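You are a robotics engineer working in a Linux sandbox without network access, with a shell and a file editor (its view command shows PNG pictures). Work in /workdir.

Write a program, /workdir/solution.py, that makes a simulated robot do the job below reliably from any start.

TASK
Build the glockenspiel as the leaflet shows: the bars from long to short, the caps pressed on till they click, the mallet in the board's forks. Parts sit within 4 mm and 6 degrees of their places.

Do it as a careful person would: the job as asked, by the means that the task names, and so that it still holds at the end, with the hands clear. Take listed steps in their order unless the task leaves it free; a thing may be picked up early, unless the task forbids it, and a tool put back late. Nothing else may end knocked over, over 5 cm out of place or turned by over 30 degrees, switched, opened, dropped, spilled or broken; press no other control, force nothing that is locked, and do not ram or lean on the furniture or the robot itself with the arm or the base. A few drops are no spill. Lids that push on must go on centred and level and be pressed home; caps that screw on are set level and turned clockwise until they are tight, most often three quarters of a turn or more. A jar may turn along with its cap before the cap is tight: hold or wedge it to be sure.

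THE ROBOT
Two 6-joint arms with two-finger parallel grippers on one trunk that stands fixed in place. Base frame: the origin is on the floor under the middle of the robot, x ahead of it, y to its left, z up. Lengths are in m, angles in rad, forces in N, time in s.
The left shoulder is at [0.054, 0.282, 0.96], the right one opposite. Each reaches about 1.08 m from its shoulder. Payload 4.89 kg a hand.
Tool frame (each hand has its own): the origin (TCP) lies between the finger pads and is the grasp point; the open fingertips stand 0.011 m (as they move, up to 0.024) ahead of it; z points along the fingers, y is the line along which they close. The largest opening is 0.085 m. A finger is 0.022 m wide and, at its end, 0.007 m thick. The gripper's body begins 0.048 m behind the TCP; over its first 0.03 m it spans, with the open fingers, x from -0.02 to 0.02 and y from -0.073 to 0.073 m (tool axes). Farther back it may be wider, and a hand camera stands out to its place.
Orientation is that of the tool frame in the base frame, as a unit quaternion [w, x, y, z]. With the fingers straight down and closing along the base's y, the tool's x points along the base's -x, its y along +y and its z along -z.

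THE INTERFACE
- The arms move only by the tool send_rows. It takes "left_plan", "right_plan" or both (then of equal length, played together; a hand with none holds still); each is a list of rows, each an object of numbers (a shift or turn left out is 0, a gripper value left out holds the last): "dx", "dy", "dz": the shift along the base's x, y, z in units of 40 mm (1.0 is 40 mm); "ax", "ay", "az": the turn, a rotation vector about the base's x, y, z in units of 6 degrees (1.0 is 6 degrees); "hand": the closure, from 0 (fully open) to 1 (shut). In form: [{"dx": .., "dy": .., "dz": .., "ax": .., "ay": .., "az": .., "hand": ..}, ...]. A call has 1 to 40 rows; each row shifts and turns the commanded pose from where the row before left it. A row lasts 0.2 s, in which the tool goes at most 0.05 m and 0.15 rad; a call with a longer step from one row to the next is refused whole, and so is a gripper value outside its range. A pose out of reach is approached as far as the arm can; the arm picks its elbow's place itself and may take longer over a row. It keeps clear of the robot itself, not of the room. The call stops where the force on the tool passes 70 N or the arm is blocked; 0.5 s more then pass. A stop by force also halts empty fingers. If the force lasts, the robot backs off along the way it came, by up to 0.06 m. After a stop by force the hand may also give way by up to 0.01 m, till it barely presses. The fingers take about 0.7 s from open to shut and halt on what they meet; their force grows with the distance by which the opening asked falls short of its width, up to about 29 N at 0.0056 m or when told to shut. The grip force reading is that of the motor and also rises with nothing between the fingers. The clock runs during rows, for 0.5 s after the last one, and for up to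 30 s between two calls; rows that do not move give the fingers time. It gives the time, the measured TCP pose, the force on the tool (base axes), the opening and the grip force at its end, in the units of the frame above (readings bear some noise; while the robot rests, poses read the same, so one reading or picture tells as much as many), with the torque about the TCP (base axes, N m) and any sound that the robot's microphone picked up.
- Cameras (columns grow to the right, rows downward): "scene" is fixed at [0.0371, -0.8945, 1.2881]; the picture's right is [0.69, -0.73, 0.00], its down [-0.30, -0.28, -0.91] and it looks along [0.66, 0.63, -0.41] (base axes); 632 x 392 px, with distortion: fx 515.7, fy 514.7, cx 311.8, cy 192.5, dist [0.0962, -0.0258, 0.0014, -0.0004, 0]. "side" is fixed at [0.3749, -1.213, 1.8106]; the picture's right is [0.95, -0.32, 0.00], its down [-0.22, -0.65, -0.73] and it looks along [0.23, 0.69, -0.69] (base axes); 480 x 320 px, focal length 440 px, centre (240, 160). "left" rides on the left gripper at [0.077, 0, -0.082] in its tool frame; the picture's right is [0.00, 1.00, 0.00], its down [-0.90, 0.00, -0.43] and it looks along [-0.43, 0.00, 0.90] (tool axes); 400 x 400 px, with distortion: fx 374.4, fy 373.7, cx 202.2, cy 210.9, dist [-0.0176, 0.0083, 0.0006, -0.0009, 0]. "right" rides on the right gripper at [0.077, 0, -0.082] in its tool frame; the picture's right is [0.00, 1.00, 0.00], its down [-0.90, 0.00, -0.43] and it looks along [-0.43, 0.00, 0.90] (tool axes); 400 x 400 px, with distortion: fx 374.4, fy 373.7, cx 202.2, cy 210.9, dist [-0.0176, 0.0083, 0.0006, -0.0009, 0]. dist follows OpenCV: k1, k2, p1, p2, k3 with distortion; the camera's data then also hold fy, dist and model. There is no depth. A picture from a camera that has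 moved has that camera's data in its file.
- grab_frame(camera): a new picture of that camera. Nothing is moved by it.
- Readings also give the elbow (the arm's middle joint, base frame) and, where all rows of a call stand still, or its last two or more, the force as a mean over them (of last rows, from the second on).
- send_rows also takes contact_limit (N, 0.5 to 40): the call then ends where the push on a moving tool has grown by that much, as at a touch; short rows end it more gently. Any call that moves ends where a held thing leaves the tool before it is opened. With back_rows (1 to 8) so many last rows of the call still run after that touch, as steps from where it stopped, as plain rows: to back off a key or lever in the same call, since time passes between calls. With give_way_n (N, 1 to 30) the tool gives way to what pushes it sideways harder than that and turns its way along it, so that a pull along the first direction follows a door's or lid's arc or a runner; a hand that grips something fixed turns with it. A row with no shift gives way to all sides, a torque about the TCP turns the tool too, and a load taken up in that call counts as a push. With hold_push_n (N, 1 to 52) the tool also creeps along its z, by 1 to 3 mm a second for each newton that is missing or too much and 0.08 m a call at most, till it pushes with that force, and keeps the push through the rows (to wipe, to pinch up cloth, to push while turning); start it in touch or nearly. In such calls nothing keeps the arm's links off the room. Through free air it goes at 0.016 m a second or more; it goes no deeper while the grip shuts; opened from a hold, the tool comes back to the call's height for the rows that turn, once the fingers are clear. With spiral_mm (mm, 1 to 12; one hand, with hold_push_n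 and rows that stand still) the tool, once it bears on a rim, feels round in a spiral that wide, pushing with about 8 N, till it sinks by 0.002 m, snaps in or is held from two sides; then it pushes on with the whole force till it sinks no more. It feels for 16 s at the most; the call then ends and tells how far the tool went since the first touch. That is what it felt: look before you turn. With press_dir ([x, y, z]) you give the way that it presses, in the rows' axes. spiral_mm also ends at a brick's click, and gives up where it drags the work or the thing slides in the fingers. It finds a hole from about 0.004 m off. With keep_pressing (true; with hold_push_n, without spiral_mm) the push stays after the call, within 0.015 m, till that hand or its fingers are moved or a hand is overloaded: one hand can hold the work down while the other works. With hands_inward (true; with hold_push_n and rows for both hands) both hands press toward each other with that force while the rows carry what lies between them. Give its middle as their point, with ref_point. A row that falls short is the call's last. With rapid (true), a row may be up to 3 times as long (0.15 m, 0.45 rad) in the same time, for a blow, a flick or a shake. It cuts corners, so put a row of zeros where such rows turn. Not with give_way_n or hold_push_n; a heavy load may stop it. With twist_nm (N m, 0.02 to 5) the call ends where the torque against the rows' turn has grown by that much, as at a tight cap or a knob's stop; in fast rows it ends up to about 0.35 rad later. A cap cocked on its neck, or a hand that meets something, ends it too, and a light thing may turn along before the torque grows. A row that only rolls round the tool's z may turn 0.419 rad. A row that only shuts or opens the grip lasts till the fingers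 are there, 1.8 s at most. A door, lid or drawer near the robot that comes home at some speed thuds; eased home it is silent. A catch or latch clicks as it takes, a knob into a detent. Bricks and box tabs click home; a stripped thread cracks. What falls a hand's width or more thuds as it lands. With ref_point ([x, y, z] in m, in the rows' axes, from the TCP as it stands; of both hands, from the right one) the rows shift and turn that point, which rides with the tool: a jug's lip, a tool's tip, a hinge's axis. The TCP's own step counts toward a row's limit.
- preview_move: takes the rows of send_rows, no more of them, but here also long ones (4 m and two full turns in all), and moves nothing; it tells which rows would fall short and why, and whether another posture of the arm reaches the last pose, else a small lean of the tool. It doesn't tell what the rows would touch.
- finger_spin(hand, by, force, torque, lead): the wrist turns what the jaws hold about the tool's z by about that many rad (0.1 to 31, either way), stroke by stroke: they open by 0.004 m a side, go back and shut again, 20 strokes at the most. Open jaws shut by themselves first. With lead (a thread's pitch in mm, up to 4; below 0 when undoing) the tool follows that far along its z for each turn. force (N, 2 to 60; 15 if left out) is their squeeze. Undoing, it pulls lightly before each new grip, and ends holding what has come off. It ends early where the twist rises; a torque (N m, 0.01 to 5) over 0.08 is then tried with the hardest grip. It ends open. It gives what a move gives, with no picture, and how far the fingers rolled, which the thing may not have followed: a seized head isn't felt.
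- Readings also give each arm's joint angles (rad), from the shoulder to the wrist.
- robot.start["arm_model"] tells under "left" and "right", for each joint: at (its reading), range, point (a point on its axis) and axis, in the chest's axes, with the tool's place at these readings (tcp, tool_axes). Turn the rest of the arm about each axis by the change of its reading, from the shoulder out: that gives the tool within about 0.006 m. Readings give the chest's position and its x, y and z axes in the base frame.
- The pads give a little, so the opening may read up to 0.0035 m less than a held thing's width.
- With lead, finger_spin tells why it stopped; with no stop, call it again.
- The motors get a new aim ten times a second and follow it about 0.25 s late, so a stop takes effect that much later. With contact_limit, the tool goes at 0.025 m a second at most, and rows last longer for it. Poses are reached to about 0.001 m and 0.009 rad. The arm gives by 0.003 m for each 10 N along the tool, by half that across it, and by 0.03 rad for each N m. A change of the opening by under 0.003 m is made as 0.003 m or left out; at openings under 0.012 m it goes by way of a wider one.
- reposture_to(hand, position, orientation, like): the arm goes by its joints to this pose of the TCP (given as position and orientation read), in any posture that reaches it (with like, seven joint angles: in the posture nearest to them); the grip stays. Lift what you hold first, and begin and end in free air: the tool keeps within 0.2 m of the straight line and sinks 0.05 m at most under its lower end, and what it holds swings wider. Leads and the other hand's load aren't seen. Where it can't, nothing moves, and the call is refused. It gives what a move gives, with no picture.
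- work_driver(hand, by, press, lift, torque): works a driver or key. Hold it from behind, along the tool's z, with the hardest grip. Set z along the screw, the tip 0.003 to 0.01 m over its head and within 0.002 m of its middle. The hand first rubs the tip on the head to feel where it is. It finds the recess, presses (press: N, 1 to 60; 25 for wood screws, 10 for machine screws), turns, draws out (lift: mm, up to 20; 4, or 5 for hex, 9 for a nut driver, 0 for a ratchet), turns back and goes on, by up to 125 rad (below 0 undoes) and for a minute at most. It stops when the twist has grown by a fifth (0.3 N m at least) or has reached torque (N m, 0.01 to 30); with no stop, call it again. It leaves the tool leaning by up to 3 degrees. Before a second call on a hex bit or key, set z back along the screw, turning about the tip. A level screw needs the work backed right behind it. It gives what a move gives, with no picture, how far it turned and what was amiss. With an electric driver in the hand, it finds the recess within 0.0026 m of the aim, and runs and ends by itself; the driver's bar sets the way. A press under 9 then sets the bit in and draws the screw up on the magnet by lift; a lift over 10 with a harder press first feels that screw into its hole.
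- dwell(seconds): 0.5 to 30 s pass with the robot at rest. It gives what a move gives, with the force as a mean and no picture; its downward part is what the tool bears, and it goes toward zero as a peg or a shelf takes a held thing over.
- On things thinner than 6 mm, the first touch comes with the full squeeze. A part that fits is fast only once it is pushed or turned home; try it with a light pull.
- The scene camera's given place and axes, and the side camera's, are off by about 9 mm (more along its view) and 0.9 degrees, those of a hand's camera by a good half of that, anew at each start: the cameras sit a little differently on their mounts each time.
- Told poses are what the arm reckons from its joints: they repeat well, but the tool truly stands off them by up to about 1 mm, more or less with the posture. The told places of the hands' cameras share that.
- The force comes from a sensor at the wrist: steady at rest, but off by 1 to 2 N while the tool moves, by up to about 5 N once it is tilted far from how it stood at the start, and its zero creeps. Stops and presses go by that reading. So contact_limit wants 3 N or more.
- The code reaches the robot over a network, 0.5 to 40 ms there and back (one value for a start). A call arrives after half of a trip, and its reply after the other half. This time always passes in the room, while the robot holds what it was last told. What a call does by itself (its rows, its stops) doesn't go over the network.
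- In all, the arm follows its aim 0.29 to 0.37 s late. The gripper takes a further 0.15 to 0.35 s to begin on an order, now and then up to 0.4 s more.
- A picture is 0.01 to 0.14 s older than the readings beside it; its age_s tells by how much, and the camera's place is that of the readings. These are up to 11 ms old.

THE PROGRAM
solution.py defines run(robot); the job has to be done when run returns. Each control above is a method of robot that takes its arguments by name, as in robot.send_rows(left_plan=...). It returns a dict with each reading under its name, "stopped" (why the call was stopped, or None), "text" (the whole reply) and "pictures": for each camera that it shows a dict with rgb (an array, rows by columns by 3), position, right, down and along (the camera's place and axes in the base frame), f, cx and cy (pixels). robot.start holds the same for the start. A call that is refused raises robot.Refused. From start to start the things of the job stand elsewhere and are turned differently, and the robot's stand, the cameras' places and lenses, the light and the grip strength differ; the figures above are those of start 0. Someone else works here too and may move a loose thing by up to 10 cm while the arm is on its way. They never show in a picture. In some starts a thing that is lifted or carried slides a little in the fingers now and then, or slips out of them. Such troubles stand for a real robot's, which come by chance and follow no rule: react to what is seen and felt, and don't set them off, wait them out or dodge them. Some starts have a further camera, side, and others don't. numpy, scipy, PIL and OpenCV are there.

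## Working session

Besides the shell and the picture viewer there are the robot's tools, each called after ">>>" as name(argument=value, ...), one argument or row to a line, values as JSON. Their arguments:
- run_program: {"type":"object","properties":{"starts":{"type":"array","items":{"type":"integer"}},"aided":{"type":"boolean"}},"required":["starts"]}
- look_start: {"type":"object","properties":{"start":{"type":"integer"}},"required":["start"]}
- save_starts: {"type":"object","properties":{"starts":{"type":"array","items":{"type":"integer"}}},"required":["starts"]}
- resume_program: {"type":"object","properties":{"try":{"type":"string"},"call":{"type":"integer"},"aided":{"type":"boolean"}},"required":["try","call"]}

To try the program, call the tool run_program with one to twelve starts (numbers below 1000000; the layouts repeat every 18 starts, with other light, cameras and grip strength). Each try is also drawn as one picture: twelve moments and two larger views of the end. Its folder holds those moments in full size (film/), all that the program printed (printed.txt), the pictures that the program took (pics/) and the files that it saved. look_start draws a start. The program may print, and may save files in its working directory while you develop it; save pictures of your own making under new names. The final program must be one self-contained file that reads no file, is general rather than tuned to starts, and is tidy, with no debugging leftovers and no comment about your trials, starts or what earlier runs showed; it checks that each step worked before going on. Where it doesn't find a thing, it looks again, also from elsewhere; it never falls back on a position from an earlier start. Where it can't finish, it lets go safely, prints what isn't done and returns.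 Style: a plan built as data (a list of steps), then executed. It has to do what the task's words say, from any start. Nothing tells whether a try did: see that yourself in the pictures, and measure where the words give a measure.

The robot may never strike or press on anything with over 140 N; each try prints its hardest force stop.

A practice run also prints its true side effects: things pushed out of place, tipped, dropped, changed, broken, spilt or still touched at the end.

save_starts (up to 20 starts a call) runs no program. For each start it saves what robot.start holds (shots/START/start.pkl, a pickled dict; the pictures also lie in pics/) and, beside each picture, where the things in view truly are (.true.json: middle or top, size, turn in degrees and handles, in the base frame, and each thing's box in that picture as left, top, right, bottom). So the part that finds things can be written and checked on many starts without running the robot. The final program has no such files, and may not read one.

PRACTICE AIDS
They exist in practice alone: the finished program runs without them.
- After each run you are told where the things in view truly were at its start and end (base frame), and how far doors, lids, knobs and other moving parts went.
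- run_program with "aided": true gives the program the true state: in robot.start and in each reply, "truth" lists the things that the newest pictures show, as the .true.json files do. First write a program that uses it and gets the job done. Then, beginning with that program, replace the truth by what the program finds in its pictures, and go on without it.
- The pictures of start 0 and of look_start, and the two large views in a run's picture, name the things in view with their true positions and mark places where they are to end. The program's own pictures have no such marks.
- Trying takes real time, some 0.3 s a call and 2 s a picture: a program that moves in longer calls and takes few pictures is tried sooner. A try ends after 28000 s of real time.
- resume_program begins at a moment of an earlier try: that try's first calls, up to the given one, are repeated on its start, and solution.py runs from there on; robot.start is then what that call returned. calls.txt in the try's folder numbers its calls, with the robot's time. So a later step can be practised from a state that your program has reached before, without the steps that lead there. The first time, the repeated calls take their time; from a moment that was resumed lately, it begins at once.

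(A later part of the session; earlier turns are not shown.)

View /workdir/v/a.png

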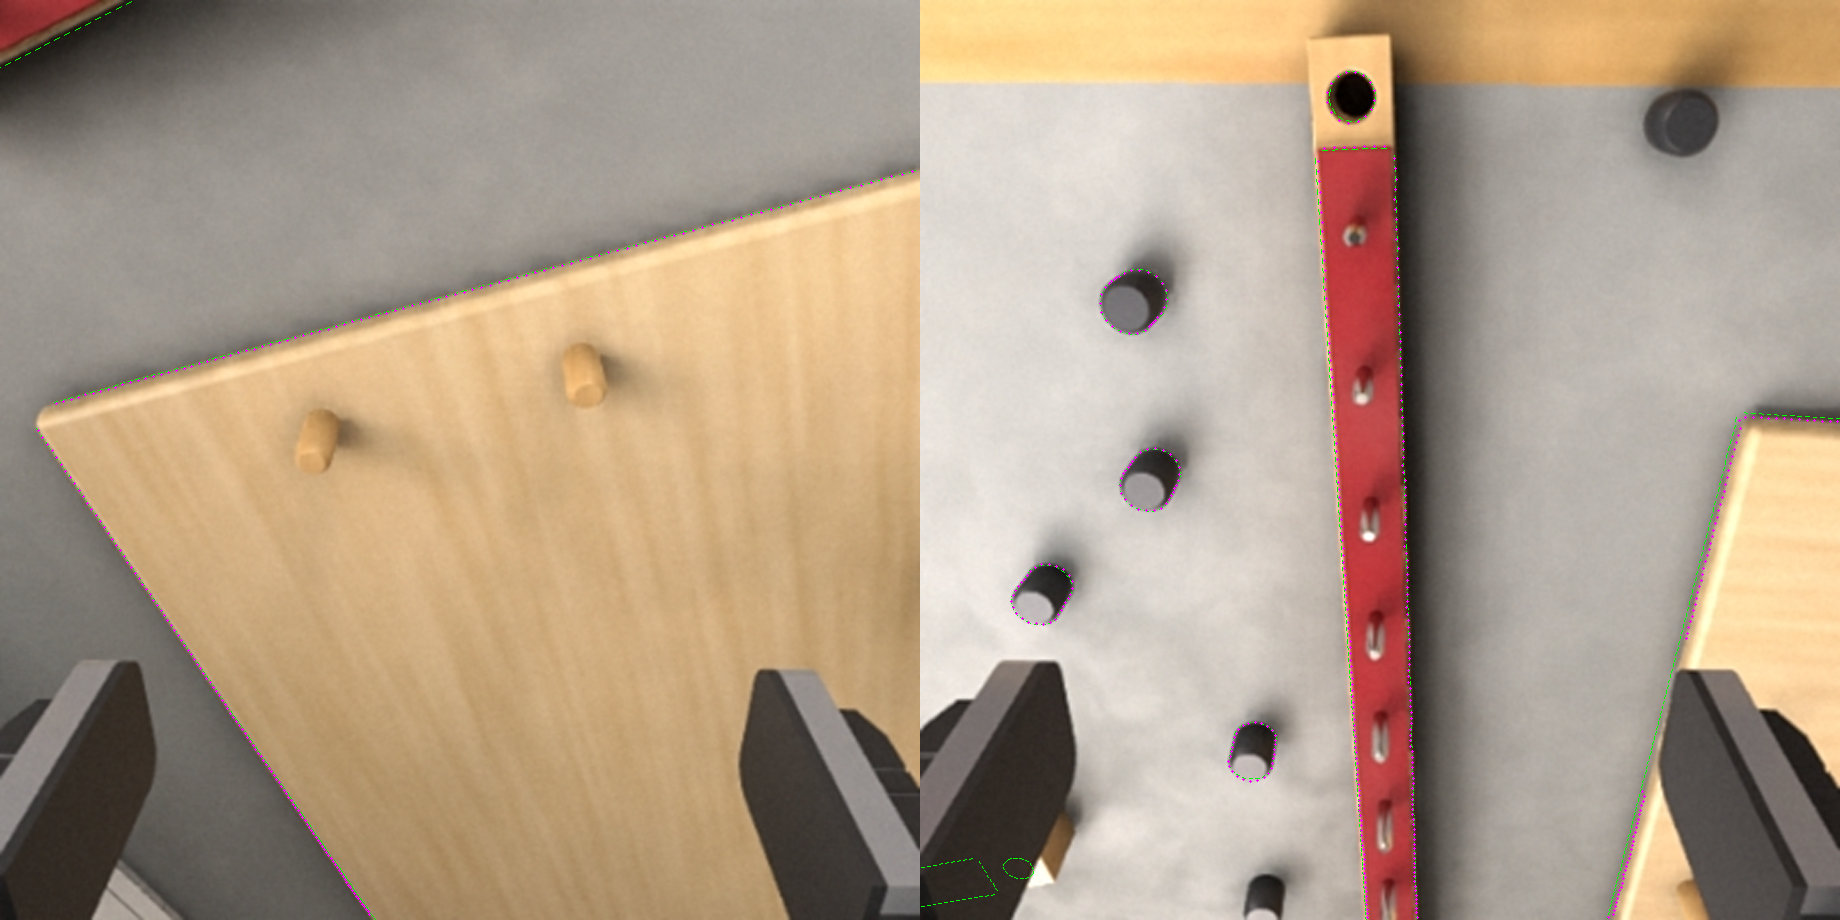

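```bash
cd /workdir && ls -la . src && cat src/a_kit.py src/b_parts.py
```

```text
.:
total 12760
drwxr-xr-x  8 agent agent     4096 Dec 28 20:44 .
drwxr-xr-x 22 root  root      4096 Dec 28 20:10 ..
-rw-r--r--  1 agent agent      932 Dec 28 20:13 alltruth.py
-rw-r--r--  1 agent agent      278 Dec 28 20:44 cam0_left.pkl
-rw-r--r--  1 agent agent     1404 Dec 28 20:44 cam0_right.pkl
-rw-r--r--  1 agent agent     1540 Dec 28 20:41 colstat.py
-rw-r--r--  1 agent agent     1857 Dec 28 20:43 dev.py
-rw-r--r--  1 agent agent     1649 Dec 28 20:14 lib0.py
-rw-r--r--  1 agent agent     2547 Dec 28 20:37 lib1.py
-rw-r--r--  1 agent agent 12974117 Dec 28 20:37 model_shots.pkl
-rw-r--r--  1 agent agent      548 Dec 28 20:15 mont.py
drwxr-xr-x  2 agent agent     4096 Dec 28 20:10 pics
-rw-r--r--  1 agent agent     2526 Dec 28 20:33 reach.py
drwxr-xr-x  8 agent agent     4096 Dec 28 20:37 runs
drwxr-xr-x 28 agent agent     4096 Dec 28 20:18 shots
-rw-r--r--  1 agent agent     4188 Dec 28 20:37 solution.py
drwxr-xr-x  2 agent agent     4096 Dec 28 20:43 src
drwxr-xr-x  3 agent agent     4096 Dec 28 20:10 start0
-rw-r--r--  1 agent agent     1140 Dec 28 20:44 t1.py
-rw-r--r--  1 agent agent     1128 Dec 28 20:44 t2.py
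drwxr-xr-x  2 agent agent     4096 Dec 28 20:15 v

src:
total 32
drwxr-xr-x 2 agent agent  4096 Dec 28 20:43 .
drwxr-xr-x 8 agent agent  4096 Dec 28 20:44 ..
-rw-r--r-- 1 agent agent  5230 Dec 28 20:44 a_kit.py
-rw-r--r-- 1 agent agent   856 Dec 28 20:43 b_parts.py
-rw-r--r-- 1 agent agent 11788 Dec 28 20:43 c_vision.py
"""Build the glockenspiel: rails on the board, bars on the rails, caps on the pins, mallet in the forks.

Parts are found in the hand cameras' pictures by colour and then measured by fitting their known
outlines to the edges seen. Poses are 4 x 4 matrices in the base frame; lengths are in metres.
"""
from dataclasses import dataclass, field
from functools import cached_property
from itertools import product

import cv2
import numpy as np
from scipy.spatial.transform import Rotation

MM = 0.001
DEG = np.pi / 180
UP = np.array([0.0, 0.0, 1.0])


# ---------------------------------------------------------------- poses

def pose(place=(0, 0, 0), turn=(0, 0, 0)):
    """The pose with this position and rotation vector."""
    matrix = np.eye(4)
    matrix[:3, :3] = Rotation.from_rotvec(turn).as_matrix()
    matrix[:3, 3] = place
    return matrix


def level(place, yaw=0.0):
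    return pose(place, (0, 0, yaw))


def inverse(matrix):
    return np.linalg.inv(matrix)


def apply(matrix, points):
    return np.asarray(points, float) @ matrix[:3, :3].T + matrix[:3, 3]


def shifted(matrix, shift):
    return pose(shift) @ matrix


def raised(matrix, height):
    return shifted(matrix, height * UP)


def turn_of(matrix):
    return Rotation.from_matrix(matrix[:3, :3]).as_rotvec()


def yaw_of(matrix):
    return np.arctan2(matrix[1, 0], matrix[0, 0])


def tilt_of(matrix):
    return np.arccos(np.clip(matrix[2, 2], -1, 1))


def heading(yaw):
    return np.array([np.cos(yaw), np.sin(yaw), 0.0])


def unit(vectors):
    return vectors / np.maximum(np.linalg.norm(vectors, axis=-1, keepdims=True), 1e-12)


def apart(a, b):
    """Distance between two places, seen from above."""
    return np.linalg.norm((np.asarray(a) - b)[..., :2], axis=-1)


def corners(box):
    return np.array(list(product(*box)))


# ---------------------------------------------------------------- outlines
# An outline gives, for an eye in the part's frame: points on the part's visible edges, the edges'
# directions, the outward directions, and the cue by which such an edge is told in a picture.

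EDGE_STEP = 2 * MM


def line(a, b, outward, cue):
    a, b = np.array(a, float), np.array(b, float)
    count = max(2, round(np.linalg.norm(b - a) / EDGE_STEP))
    points = a + (np.arange(count)[:, None] + 0.5) / count * (b - a)
    return points, np.tile(unit(b - a), (count, 1)), np.tile(outward, (count, 1)), cue


def arc(centre, radius, cue, middle=0.0, span=2 * np.pi, axes=((1, 0, 0), (0, 1, 0))):
    count = max(4, round(span * 2.5), round(span * radius / EDGE_STEP))
    angle = middle + ((np.arange(count) + 0.5) / count - 0.5) * span
    outward = np.c_[np.cos(angle), np.sin(angle)] @ axes
    return centre + radius * outward, np.c_[-np.sin(angle), np.cos(angle)] @ axes, outward, cue


@dataclass
class Slab:
    """A flat box. Of a side in view the lower edge stands out, else the upper one.

    A side that shows as a strip narrower than `blur` (rad) is left out, as its two edges can't be told apart.
    """
    length: float
    width: float
    bottom: float
    top: float
    cue: str
    blur: float = 0.0

    def edges(self, eye):
        half = np.array([self.length, self.width, 0]) / 2
        for axis, sign in product((0, 1), (-1, 1)):
            outward, along = sign * np.eye(3)[axis], np.eye(3)[1 - axis] * (half - MM)
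            beyond = sign * eye[axis] - half[axis]
            strip = (self.top - self.bottom) * beyond / (beyond ** 2 + eye[2] ** 2)
            if not 0.002 < strip < self.blur:
                middle = outward * half + UP * (self.bottom if beyond > 0 else self.top)
                yield line(middle - along, middle + along, outward, self.cue)


@dataclass
class Hole:
    centre: tuple
    radius: float

    def edges(self, eye):
        yield arc(np.array(self.centre), self.radius, "dark")


@dataclass
class Rod:
    """The two flanks of a round rod."""
    a: tuple
    b: tuple
    radius: float
    cue: str

    def edges(self, eye):
        a, b = np.array(self.a), np.array(self.b)
        side = unit(np.cross(b - a, eye - a))
        for outward in (side, -side):
            yield line(a + self.radius * outward, b + self.radius * outward, outward, self.cue)


@dataclass
class Drum:
    """An upright cylinder with chamfered ends: flanks, near foot and far rim."""
    radius: float
    height: float
    chamfer: float

    def edges(self, eye):
        near = np.arctan2(eye[1], eye[0])
        low, high = UP * self.chamfer, UP * (self.height - self.chamfer)
        yield from Rod(low, high, self.radius, "dark").edges(eye)
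        yield arc(low, self.radius, "dark", near, np.pi)
        yield arc(high, self.radius, "any", near + np.pi, np.pi)


@dataclass
class Ball:
    centre: tuple
    radius: float
    cue: str

    def edges(self, eye):
        sight = unit(eye - self.centre)
        first = unit(np.cross(sight, (0.6, 0.8, 0)))
        yield arc(np.array(self.centre), self.radius, self.cue, axes=(first, np.cross(sight, first)))


@dataclass
class Wire:
    """A single fixed edge."""
    a: tuple
    b: tuple
    outward: tuple
    cue: str

    def edges(self, eye):
        yield line(self.a, self.b, np.array(self.outward, float), self.cue)


# ---------------------------------------------------------------- the hand

FULL_OPENING = 85 * MM


def tip_reach(opening):
    """How far the fingertips stand ahead of the TCP."""
    return np.interp(opening / MM, (17, 25, 34, 42, 59, 85), (24.0, 23.7, 23.0, 22.0, 19.0, 11.0)) * MM


def finger_boxes(opening):
    """Boxes (x, y and z ranges in the tool frame) round the pads, their carriers and the links."""
    gap, tip = opening / 2 / MM, tip_reach(opening) / MM
    one_side = [((-11, 11), (gap, gap + 7.5), (tip - 38, tip)),
                ((-8, 8), (gap + 7, gap + 15), (tip - 38, tip - 9)),
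                ((-14, 14), (gap, gap + 20), (tip - 55, tip - 36)),
                ((-14, 14), (gap + 15, gap + 45), (tip - 70, tip - 42))]
    return [np.array([x, (sign * y[0], sign * y[1]), z]) * MM for x, y, z in one_side for sign in (-1, 1)]
```

```bash
cd /workdir && cat src/c_vision.py && cat dev.py && cat reach.py && cat t2.py && cat alltruth.py
```

```text
# ---------------------------------------------------------------- pictures

# Hue (degrees), its half range, and the saturations over which a pixel comes to count as that colour.
COLOURS = {
    "red": (-2, 13, 0.25, 0.45), "orange": (22, 9, 0.45, 0.62), "yellow": (54, 13, 0.12, 0.28),
    "green": (130, 28, 0.18, 0.32), "teal": (180, 18, 0.2, 0.38), "blue": (222, 16, 0.28, 0.45),
    "purple": (273, 18, 0.18, 0.32), "pink": (320, 27, 0.07, 0.17), "wood": (36, 19, 0.12, 0.27),
}


def ramp(values, low, high):
    return np.clip((values - low) / (high - low), 0, 1)


def grey_balance(pictures):
    """Channel gains that make the greyish parts of these pictures grey."""
    pixels = np.vstack([picture["rgb"][::3, ::3].reshape(-1, 3) for picture in pictures]).astype(np.float32)
    pixels = pixels[(pixels.min(1) > 50) & (pixels.max(1) < 245)]
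    gains = np.ones(3, np.float32)
    for limit in (0.25, 0.15, 0.1):
        scaled = pixels * gains
        grey = pixels[np.ptp(scaled, axis=1) < limit * scaled.max(1)]
        if len(grey):
            middle = np.median(grey / grey.mean(1, keepdims=True), axis=0)
            gains = 1 / middle
    return gains


@dataclass
class Camera:
    """What is learnt about a camera: its true pose relative to the told one, and its colour cast."""
    offset: np.ndarray = field(default_factory=pose)
    gains: np.ndarray = field(default_factory=lambda: np.ones(3, np.float32))


class View:
    """A picture, with the pose and opening of the hand that took it, if any."""

    def __init__(self, picture, camera, tool=None, opening=None):
        self.picture, self.camera, self.tool, self.opening = picture, camera, tool, opening
        self.told = told_pose(picture)
        self.rgb = picture["rgb"].astype(np.float32) / 255 * camera.gains
        self.focal = np.array([picture["f"], picture.get("fy", picture["f"])])
        self.middle = np.array([picture["cx"], picture["cy"]])
        self.dist = picture.get("dist", np.zeros(5))
        self.cues = {}

    @property
    def pose(self):
        return self.told @ self.camera.offset

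    @property
    def eye(self):
        return self.pose[:3, 3]

    def project(self, points):
        """Pixels of points in the base frame; far outside the picture for those not ahead of the lens."""
        local = apply(inverse(self.pose), points)
        flat = np.clip(local[..., :2] / np.maximum(local[..., 2:], 1e-4), -1.2, 1.2)
        x, y = flat[..., 0], flat[..., 1]
        k1, k2, p1, p2, k3 = self.dist
        r2 = x * x + y * y
        radial = 1 + r2 * (k1 + r2 * (k2 + r2 * k3))
        bent = np.stack([x * radial + 2 * p1 * x * y + p2 * (r2 + 2 * x * x),
                         y * radial + p1 * (r2 + 2 * y * y) + 2 * p2 * x * y], -1)
        return bent * self.focal + self.middle

    def cover(self, boxes):
        """Mask of the pixels behind these (pose, box) pairs."""
        mask = np.zeros(self.rgb.shape[:2], np.uint8)
        for frame, box in boxes:
            hull = cv2.convexHull(np.int32(self.project(apply(frame, corners(box))).round()))
            cv2.fillConvexPoly(mask, hull, 1)
        return mask

    def free(self, hiders=()):
        """Mask of the pixels that neither the fingers nor the given (pose, box) pairs hide."""
        fingers = [] if self.tool is None else [(self.tool, box) for box in finger_boxes(self.opening)]
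        hidden = cv2.dilate(self.cover(fingers + list(hiders)), np.ones((5, 5), np.uint8))
        return (1 - hidden).astype(np.float32)

    @cached_property
    def hsv(self):
        return cv2.split(cv2.cvtColor(cv2.GaussianBlur(self.rgb, (0, 0), 0.7), cv2.COLOR_RGB2HSV))

    def cue(self, name):
        """An image that is higher inside an edge of this kind than outside it."""
        if name not in self.cues:
            hue, saturation, value = self.hsv
            if name in COLOURS:
                middle, half, low, high = COLOURS[name]
                off = np.abs((hue - middle + 180) % 360 - 180)
                image = ramp(half - off, -4, 4) * ramp(saturation, low, high) * ramp(value, 0.04, 0.1)
            elif name == "warm":
                red, _, blue = cv2.split(cv2.GaussianBlur(self.rgb, (0, 0), 0.7) + 0.02)
                image = 2.5 * np.log(red / blue)
            elif name == "steel":
                image = -2.5 * saturation
            else:
                image = -1.5 * np.log(value + 0.04)
            self.cues[name] = image.astype(np.float32)
        return self.cues[name]


def told_pose(picture):
    matrix = pose(picture["position"])
    matrix[:3, :3] = Rotation.from_matrix(np.array([picture[k] for k in ("right", "down", "along")]).T).as_matrix()
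    return matrix


def sample(image, pixels):
    """The image's values at a two-dimensional array of pixels; 0 outside it."""
    return cv2.remap(image, pixels.astype(np.float32), None, cv2.INTER_LINEAR)


# ---------------------------------------------------------------- fitting outlines to pictures

def find_edges(view, free, pixels, normals, cue, reach):
    """How far out along each normal the edge lies (pixels), whether one is there, and whether it could be seen."""
    steps = np.arange(-reach - 2, reach + 2.01, 0.5)
    track = pixels[:, None] + steps[None, :, None] * normals[:, None]
    sideways = normals[:, None, ::-1] * (1, -1)

    def profile(image):
        return sum(sample(image, track + k * sideways) for k in (-1, 0, 1)) / 3

    colour, level_, clear = profile(view.rgb), profile(view.cue(cue)), sample(free, track) > 0.99
    change = np.linalg.norm(colour[:, 2:] - colour[:, :-2], axis=2)
    strength = change[:, 3:-3]
    if cue == "any":
        drop = 8 * strength / (colour.mean(2)[:, 4:-4] + 0.1)
    else:
        drop = level_[:, 1:-7] - level_[:, 7:-1]
    steps = steps[4:-4]
    usable = clear[:, :-8] & clear[:, 8:]
    score = usable * np.clip(drop, 0, 1) * np.sqrt(strength) * np.exp(-0.5 * (steps / reach) ** 2)
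    rows, best = np.arange(len(pixels)), score.argmax(1)
    around = np.arange(-2, 3)
    weights = change[rows[:, None], best[:, None] + 3 + around] ** 3 + 1e-9
    offset = steps[best] + 0.5 * weights @ around / weights.sum(1)
    visible = usable[:, len(steps) // 2]
    return offset, visible & (drop[rows, best] > 0.25) & (score[rows, best] > 0), visible


@dataclass
class Sighting:
    """The edges of one outline that were found in one view."""
    points: np.ndarray
    normals: np.ndarray
    pixels: np.ndarray
    weights: np.ndarray
    visible: int

    def misses(self, view, frame):
        return np.sum((self.pixels - view.project(apply(frame, self.points))) * self.normals, axis=1)

    def slopes(self, view, frame):
        """How the outline moves across its edges with small moves of the part and of the camera."""
        places = apply(frame, self.points)
        at = view.project(places)
        slope = np.stack([np.sum((view.project(places + 1e-5 * axis) - at) * self.normals, axis=1)
                          for axis in np.eye(3)], axis=1) / 1e-5
        by_part, by_camera = slope @ frame[:3, :3], -slope @ view.pose[:3, :3]
        return (np.c_[by_part, np.cross(self.points, by_part)],
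                np.c_[by_camera, np.cross(apply(inverse(view.pose), places), by_camera)])


def sight(view, free, outline, frame, reach):
    eye = apply(inverse(frame), view.eye)
    by_cue = {}
    for shape in outline:
        for *edge, cue in shape.edges(eye):
            by_cue.setdefault(cue, []).append(edge)
    found, visible_count = [], 0
    for cue, edges in by_cue.items():
        points, directions, outwards = (np.vstack(column) for column in zip(*edges))
        pixels = view.project(apply(frame, points))
        along = view.project(apply(frame, points + 1e-4 * directions)) - pixels
        outward = view.project(apply(frame, points + 1e-4 * outwards)) - pixels
        normals = unit(along)[:, ::-1] * (1, -1)
        normals *= np.sign(np.sum(normals * outward, axis=1))[:, None]
        offset, there, visible = find_edges(view, free, pixels, normals, cue, reach)
        weights = np.minimum(1, np.linalg.norm(along, axis=1) * EDGE_STEP / 1e-4 / 5)
        found.append([column[there] for column in (points, normals, pixels + offset[:, None] * normals, weights)])
        visible_count += visible.sum()
    return Sighting(*(np.concatenate(column) for column in zip(*found)), visible_count)


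def slack(xy, z, tilt, yaw):
    """How far a pose may be off (one standard deviation; mm and degrees, in its own frame)."""
    return np.array([xy * MM, xy * MM, z * MM, tilt * DEG, tilt * DEG, yaw * DEG])


@dataclass
class Fit:
    """An outline whose pose is to be measured in some views, starting from a guess."""
    outline: list
    guess: np.ndarray
    slack: np.ndarray
    views: list
    hiders: tuple = ()
    pose: np.ndarray = None
    support: float = 0.0
    count: int = 0
    spread: np.ndarray = None

    def good(self, support=0.6, count=15):
        return self.support >= support and self.count >= count


def difference(guess, actual):
    between = inverse(guess) @ actual
    return np.r_[between[:3, 3], turn_of(between)]


CAMERA_SLACK = slack(5, 5, 0.6, 0.6)


def solve(fits, reaches=(8, 5, 3, 2), camera=None):
    """Fit the poses, and with them the camera's offset if a camera is given, by robust least squares."""
    size = 6 * len(fits) + 6
    masks = {}
    for fit in fits:
        fit.pose = fit.guess if fit.pose is None else fit.pose
    for reach in reaches:
        seen = []
        for index, fit in enumerate(fits):
            for view in fit.views:
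                key = id(view), id(fit.hiders)
                if key not in masks or camera:
                    masks[key] = view.free(fit.hiders) if fit.hiders is not None else np.ones_like(view.rgb[..., 0])
                seen.append((index, view, sight(view, masks[key], fit.outline, fit.pose, reach)))
        for scale in (reach, reach / 2, reach / 3):
            normal, pull = np.zeros((size, size)), np.zeros(size)
            priors = [(fit.slack, difference(fit.guess, fit.pose)) for fit in fits]
            priors.append((CAMERA_SLACK, difference(np.eye(4), camera.offset)) if camera else (np.full(6, 1e-9), 0))
            for index, (spread, off) in enumerate(priors):
                block = slice(6 * index, 6 * index + 6)
                normal[block, block] += np.diag(spread ** -2.0)
                pull[block] -= off / spread ** 2
            for index, view, sighting in seen:
                misses = sighting.misses(view, fits[index].pose)
                weights = sighting.weights / (1 + (misses / scale) ** 2) ** 2
                slopes = np.hstack(sighting.slopes(view, fits[index].pose))
                columns = np.r_[6 * index:6 * index + 6, size - 6:size]
                normal[np.ix_(columns, columns)] += slopes.T @ (slopes * weights[:, None])
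                pull[columns] += slopes.T @ (weights * misses)
            covariance = np.linalg.inv(normal)
            steps = (covariance @ pull).reshape(-1, 2, 3)
            for fit, step in zip(fits, steps):
                fit.pose = fit.pose @ pose(*step)
            if camera:
                camera.offset = camera.offset @ pose(*steps[-1])
    for index, fit in enumerate(fits):
        own = [(view, sighting) for i, view, sighting in seen if i == index]
        fit.count = sum(int(np.sum(np.abs(sighting.misses(view, fit.pose)) < 1.2)) for view, sighting in own)
        fit.support = fit.count / max(1, sum(sighting.visible for _, sighting in own))
        fit.spread = np.sqrt(np.diag(covariance))[6 * index:6 * index + 6]
    return fits


def measure(outline, guess, spread, views, hiders=(), reaches=(8, 5, 3, 2)):
    return solve([Fit(outline, guess, spread, views, hiders)], reaches)[0]
import glob,pickle,json,os,sys
import numpy as np,cv2
exec(compile(''.join(open(f).read() for f in sorted(glob.glob('/workdir/src/*.py'))),'joined','exec'))
MOUNT=np.eye(4); MOUNT[:3,:3]=Rotation.from_matrix(np.array([[0,1,0],[-0.903,0,-0.43],[-0.43,0,0.903]]).T).as_matrix(); MOUNT[:3,3]=[0.077,0,-0.082]
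def mkview(d,cam,w=0.085): return View(d,cam,told_pose(d)@inverse(MOUNT),w)
def draw(view,items,sc=3,mask=False,reach=2,crop=None):
    im=cv2.resize(np.ascontiguousarray(view.picture['rgb']),None,fx=sc,fy=sc,interpolation=cv2.INTER_CUBIC)
    f=lambda p:tuple(int(round(x)) for x in np.clip((p+0.5)*sc-0.5,-5000,5000))
    fr=view.free()
    if mask:
        cs,_=cv2.findContours(cv2.resize((fr<0.5).astype(np.uint8),None,fx=sc,fy=sc,interpolation=cv2.INTER_NEAREST),cv2.RETR_LIST,cv2.CHAIN_APPROX_SIMPLE); cv2.drawContours(im,cs,-1,(0,255,255),1)
    for ol,fp in items:
        eye=apply(inverse(fp),view.eye)
        for s in ol:
            for P,T,N,c in s.edges(eye):
                for a,b in zip(view.project(apply(fp,P-T*0.0005)),view.project(apply(fp,P+T*0.0005))): cv2.line(im,f(a),f(b),(0,255,0),1)
        if reach:
            for p in sight(view,fr,ol,fp,reach).pixels: cv2.circle(im,f(p),1,(255,0,255),-1)
    if crop is not None:
        x0,y0,x1,y1=[int(c*sc) for c in crop]; im=im[y0:y1,x0:x1]
    return im
def save(ims,cols,out='/workdir/v/a.png'):
    h=max(i.shape[0] for i in ims);w=max(i.shape[1] for i in ims)
    W=np.zeros((h*((len(ims)+cols-1)//cols),w*cols,3),np.uint8)
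    for k,i in enumerate(ims): W[(k//cols)*h:(k//cols)*h+i.shape[0],(k%cols)*w:(k%cols)*w+i.shape[1]]=i
    cv2.imwrite(out,W[...,::-1])
def fmt(T): return '(%.1f %.1f %.1f | yaw %.2f tilt %.2f)'%(*(T[:3,3]*1000),np.degrees(yaw_of(T)),np.degrees(tilt_of(T)))
def fd(d): return '(%.2f %.2f %.2f | %.2f %.2f %.2f)'%(*(d[:3]*1000),*np.degrees(d[3:]))
import numpy as np,json
from alltruth import truth
from scipy.spatial.transform import Rotation as Rot
DOWN=np.diag([-1.,1,-1])
def E(ax,a): return Rot.from_euler(ax,a,degrees=True).as_matrix()
def ext(h,p,R):
    s=1 if h=='L' else -1
    W=p-0.242*R[:,2]-[0.06,0.42*s,0.96]
    r=np.hypot(*W[:2]); t=np.arctan2(W[1],W[0])+s*np.arcsin(0.134/r)
    e=np.array([np.cos(t),np.sin(t),0]); n=np.array([-e[1],e[0],0])
    z5=np.cross(R[:,2],n); z5/=np.linalg.norm(z5)
    Q=W-0.1*z5
    j7=np.degrees(np.arctan2(z5@R[:,1],-z5@R[:,0]))
    return np.hypot(Q@e,Q[2]),j7
def tool(c,yaw,th,ph):
    R=E('z',yaw)@E('x',ph)@E('y',-th)@DOWN
    return c-0.024*R[:,2]-0.009*R[:,0]*min(1,th/10),R
def best(h,c,yaw,th,ph,off):
    o=[]
    for y in (yaw,yaw+180):
        p,R=tool(c+off*np.array([np.cos(np.radians(y)),np.sin(np.radians(y)),0]),y,th,ph)
        d,j=ext(h,p,R)
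        if abs(j)<165: o.append(d)
    return min(o)
LIM=0.808
def plan(a,ya,b,yb,offs,free=False):
    out=[]
    for h in 'LR':
        for th in range(0,45,5):
            for ph in range(-40,41,5):
                for off in offs:
                    cost=th+2*abs(ph)+abs(off)*200
                    if out and cost>=min(out)[0]: continue
                    if best(h,b,yb,th,ph,off)<LIM and best(h,a,ya,th,0 if free else ph,off)<LIM: out.append((cost,h,th,ph,off))
    return ('%s%d/%d/%d'%(min(out)[1:4]+(min(out)[4]*1000,))) if out else 'NONE'
for s in range(18):
    T={t['name']:t for t in truth(s)}
    B=T['glockenspiel board']; Rb=E('z',B['yaw']); cb=np.array(B['centre'][:2]+[0])
    P=lambda u,v,z: cb+Rb@[u/1000,v/1000,0]+[0,0,z]
    o=[]
    for n,v,sg in(('red felted rail',55.6,-1),('green felted rail',-19.6,1)):
        o.append(plan(np.array(T[n]['centre'][:2]+[0.73]),T[n]['yaw'],P(0,v,0.74),B['yaw']+sg*3.3,[0,-0.03,-0.06]))
    o.append('|')
    for i,n in enumerate('red orange yellow green teal blue purple pink'.split()):
        t=T[n+' bar']; o.append(plan(np.array(t['centre'][:2]+[0.731]),t['yaw']+90,P(-112+32*i,18,0.76),B['yaw']+90,[0]))
    o.append('|'); o.append(plan(np.array(T['mallet']['centre'][:2]+[0.735]),T['mallet']['yaw'],P(20,-95,0.74),B['yaw'],[0],True))
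    o.append('| pins')
    for i in range(8):
        c=P(-112+32*i,62-13/7*i,0.76); w=''
        for h,sg in(('L',1),('R',-1)):
            y=np.degrees(np.arctan2(c[1]-0.42*sg,c[0]-0.06))+8*sg
            th=[t for t in range(0,46,2) if ext(h,*tool(c,y,t,0))[0]<LIM]
            w+=h+(str(th[0]) if th else '-')
        o.append(w)
    print(s,' '.join(o))
from dev import *
from alltruth import truth
S=pickle.load(open('model_shots.pkl','rb'))[9:]
T={t['name']:t for t in truth(0)}
cam=Camera(gains=grey_balance(S)); print(cam.gains)
V=[mkview(d,cam) for d in S]
def railol(c,top=0.020,ph=0.018,pr=0.002):
    return [Slab(0.254,0.016,top,top,c),Hole((0.1367,0,top-0.001),0.0045),Hole((-0.1367,0,top-0.001),0.0045)]
fits=[Fit([Slab(0.31,0.225,0,0.009,'warm')],level([0.827,-0.09,0.72],np.radians(-93)),slack(3,0.3,0.1,1),V[:10]),
 Fit(railol('red'),level([0.769,-0.329,0.72],np.radians(2)),slack(3,3,0.1,1),V[10:15]),
 Fit(railol('green'),level([0.881,-0.572,0.72],np.radians(-76)),slack(3,3,0.1,1),V[15:])]
for t in truth(0):
    if 'cap' in t['name']: fits.append(Fit([Drum(0.0065,0.013,0.0015)],level(t['centre'][:2]+[0.72]),slack(3,3,0.1,0.01),V[10:15]))
solve(fits,(16,12,8,8,5,3,2,2),cam)
print(fd(difference(np.eye(4),cam.offset)))
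for f in fits: print(fmt(f.pose),round(f.support,2),f.count,fd(difference(f.guess,f.pose)))
pickle.dump((cam.offset,[f.pose for f in fits]),open('cam0_right.pkl','wb'))
save([draw(V[i],[(f.outline,f.pose) for f in fits],2.3) for i in(4,13)],2)
import json,sys,glob,pickle
def truth(s):
    out={}
    for f in sorted(glob.glob(f'shots/{s}/pics/*.true.json')):
        for t in json.load(open(f))['things']:
            out[(t['name'],tuple(t['centre']))]=t
    return list(out.values())
if __name__=='__main__':
  for s in sys.argv[1:]:
    d=pickle.load(open(f'shots/{s}/start.pkl','rb'))
    print('==',s,list(d['pictures']),d['left_position'],d['right_position'],d['chest position'])
    T=truth(s)
    for t in T:
        if 'cap' in t['name']: continue
        if ' bar' in t['name']: continue
        print('  ',t['name'],t['centre'],t['size'],t['yaw'],t['tilt'],t['foot_top_z'],{k:v for k,v in t.items() if k not in('name','centre','size','yaw','tilt','foot_top_z','box')} or '')
    print('   bars',[(t['name'][:-4],t['centre'][:2],t['size'][1],int(t['yaw'])) for t in T if ' bar' in t['name']])
    print('   caps',[t['centre'][:2] for t in T if 'cap' in t['name']])
```

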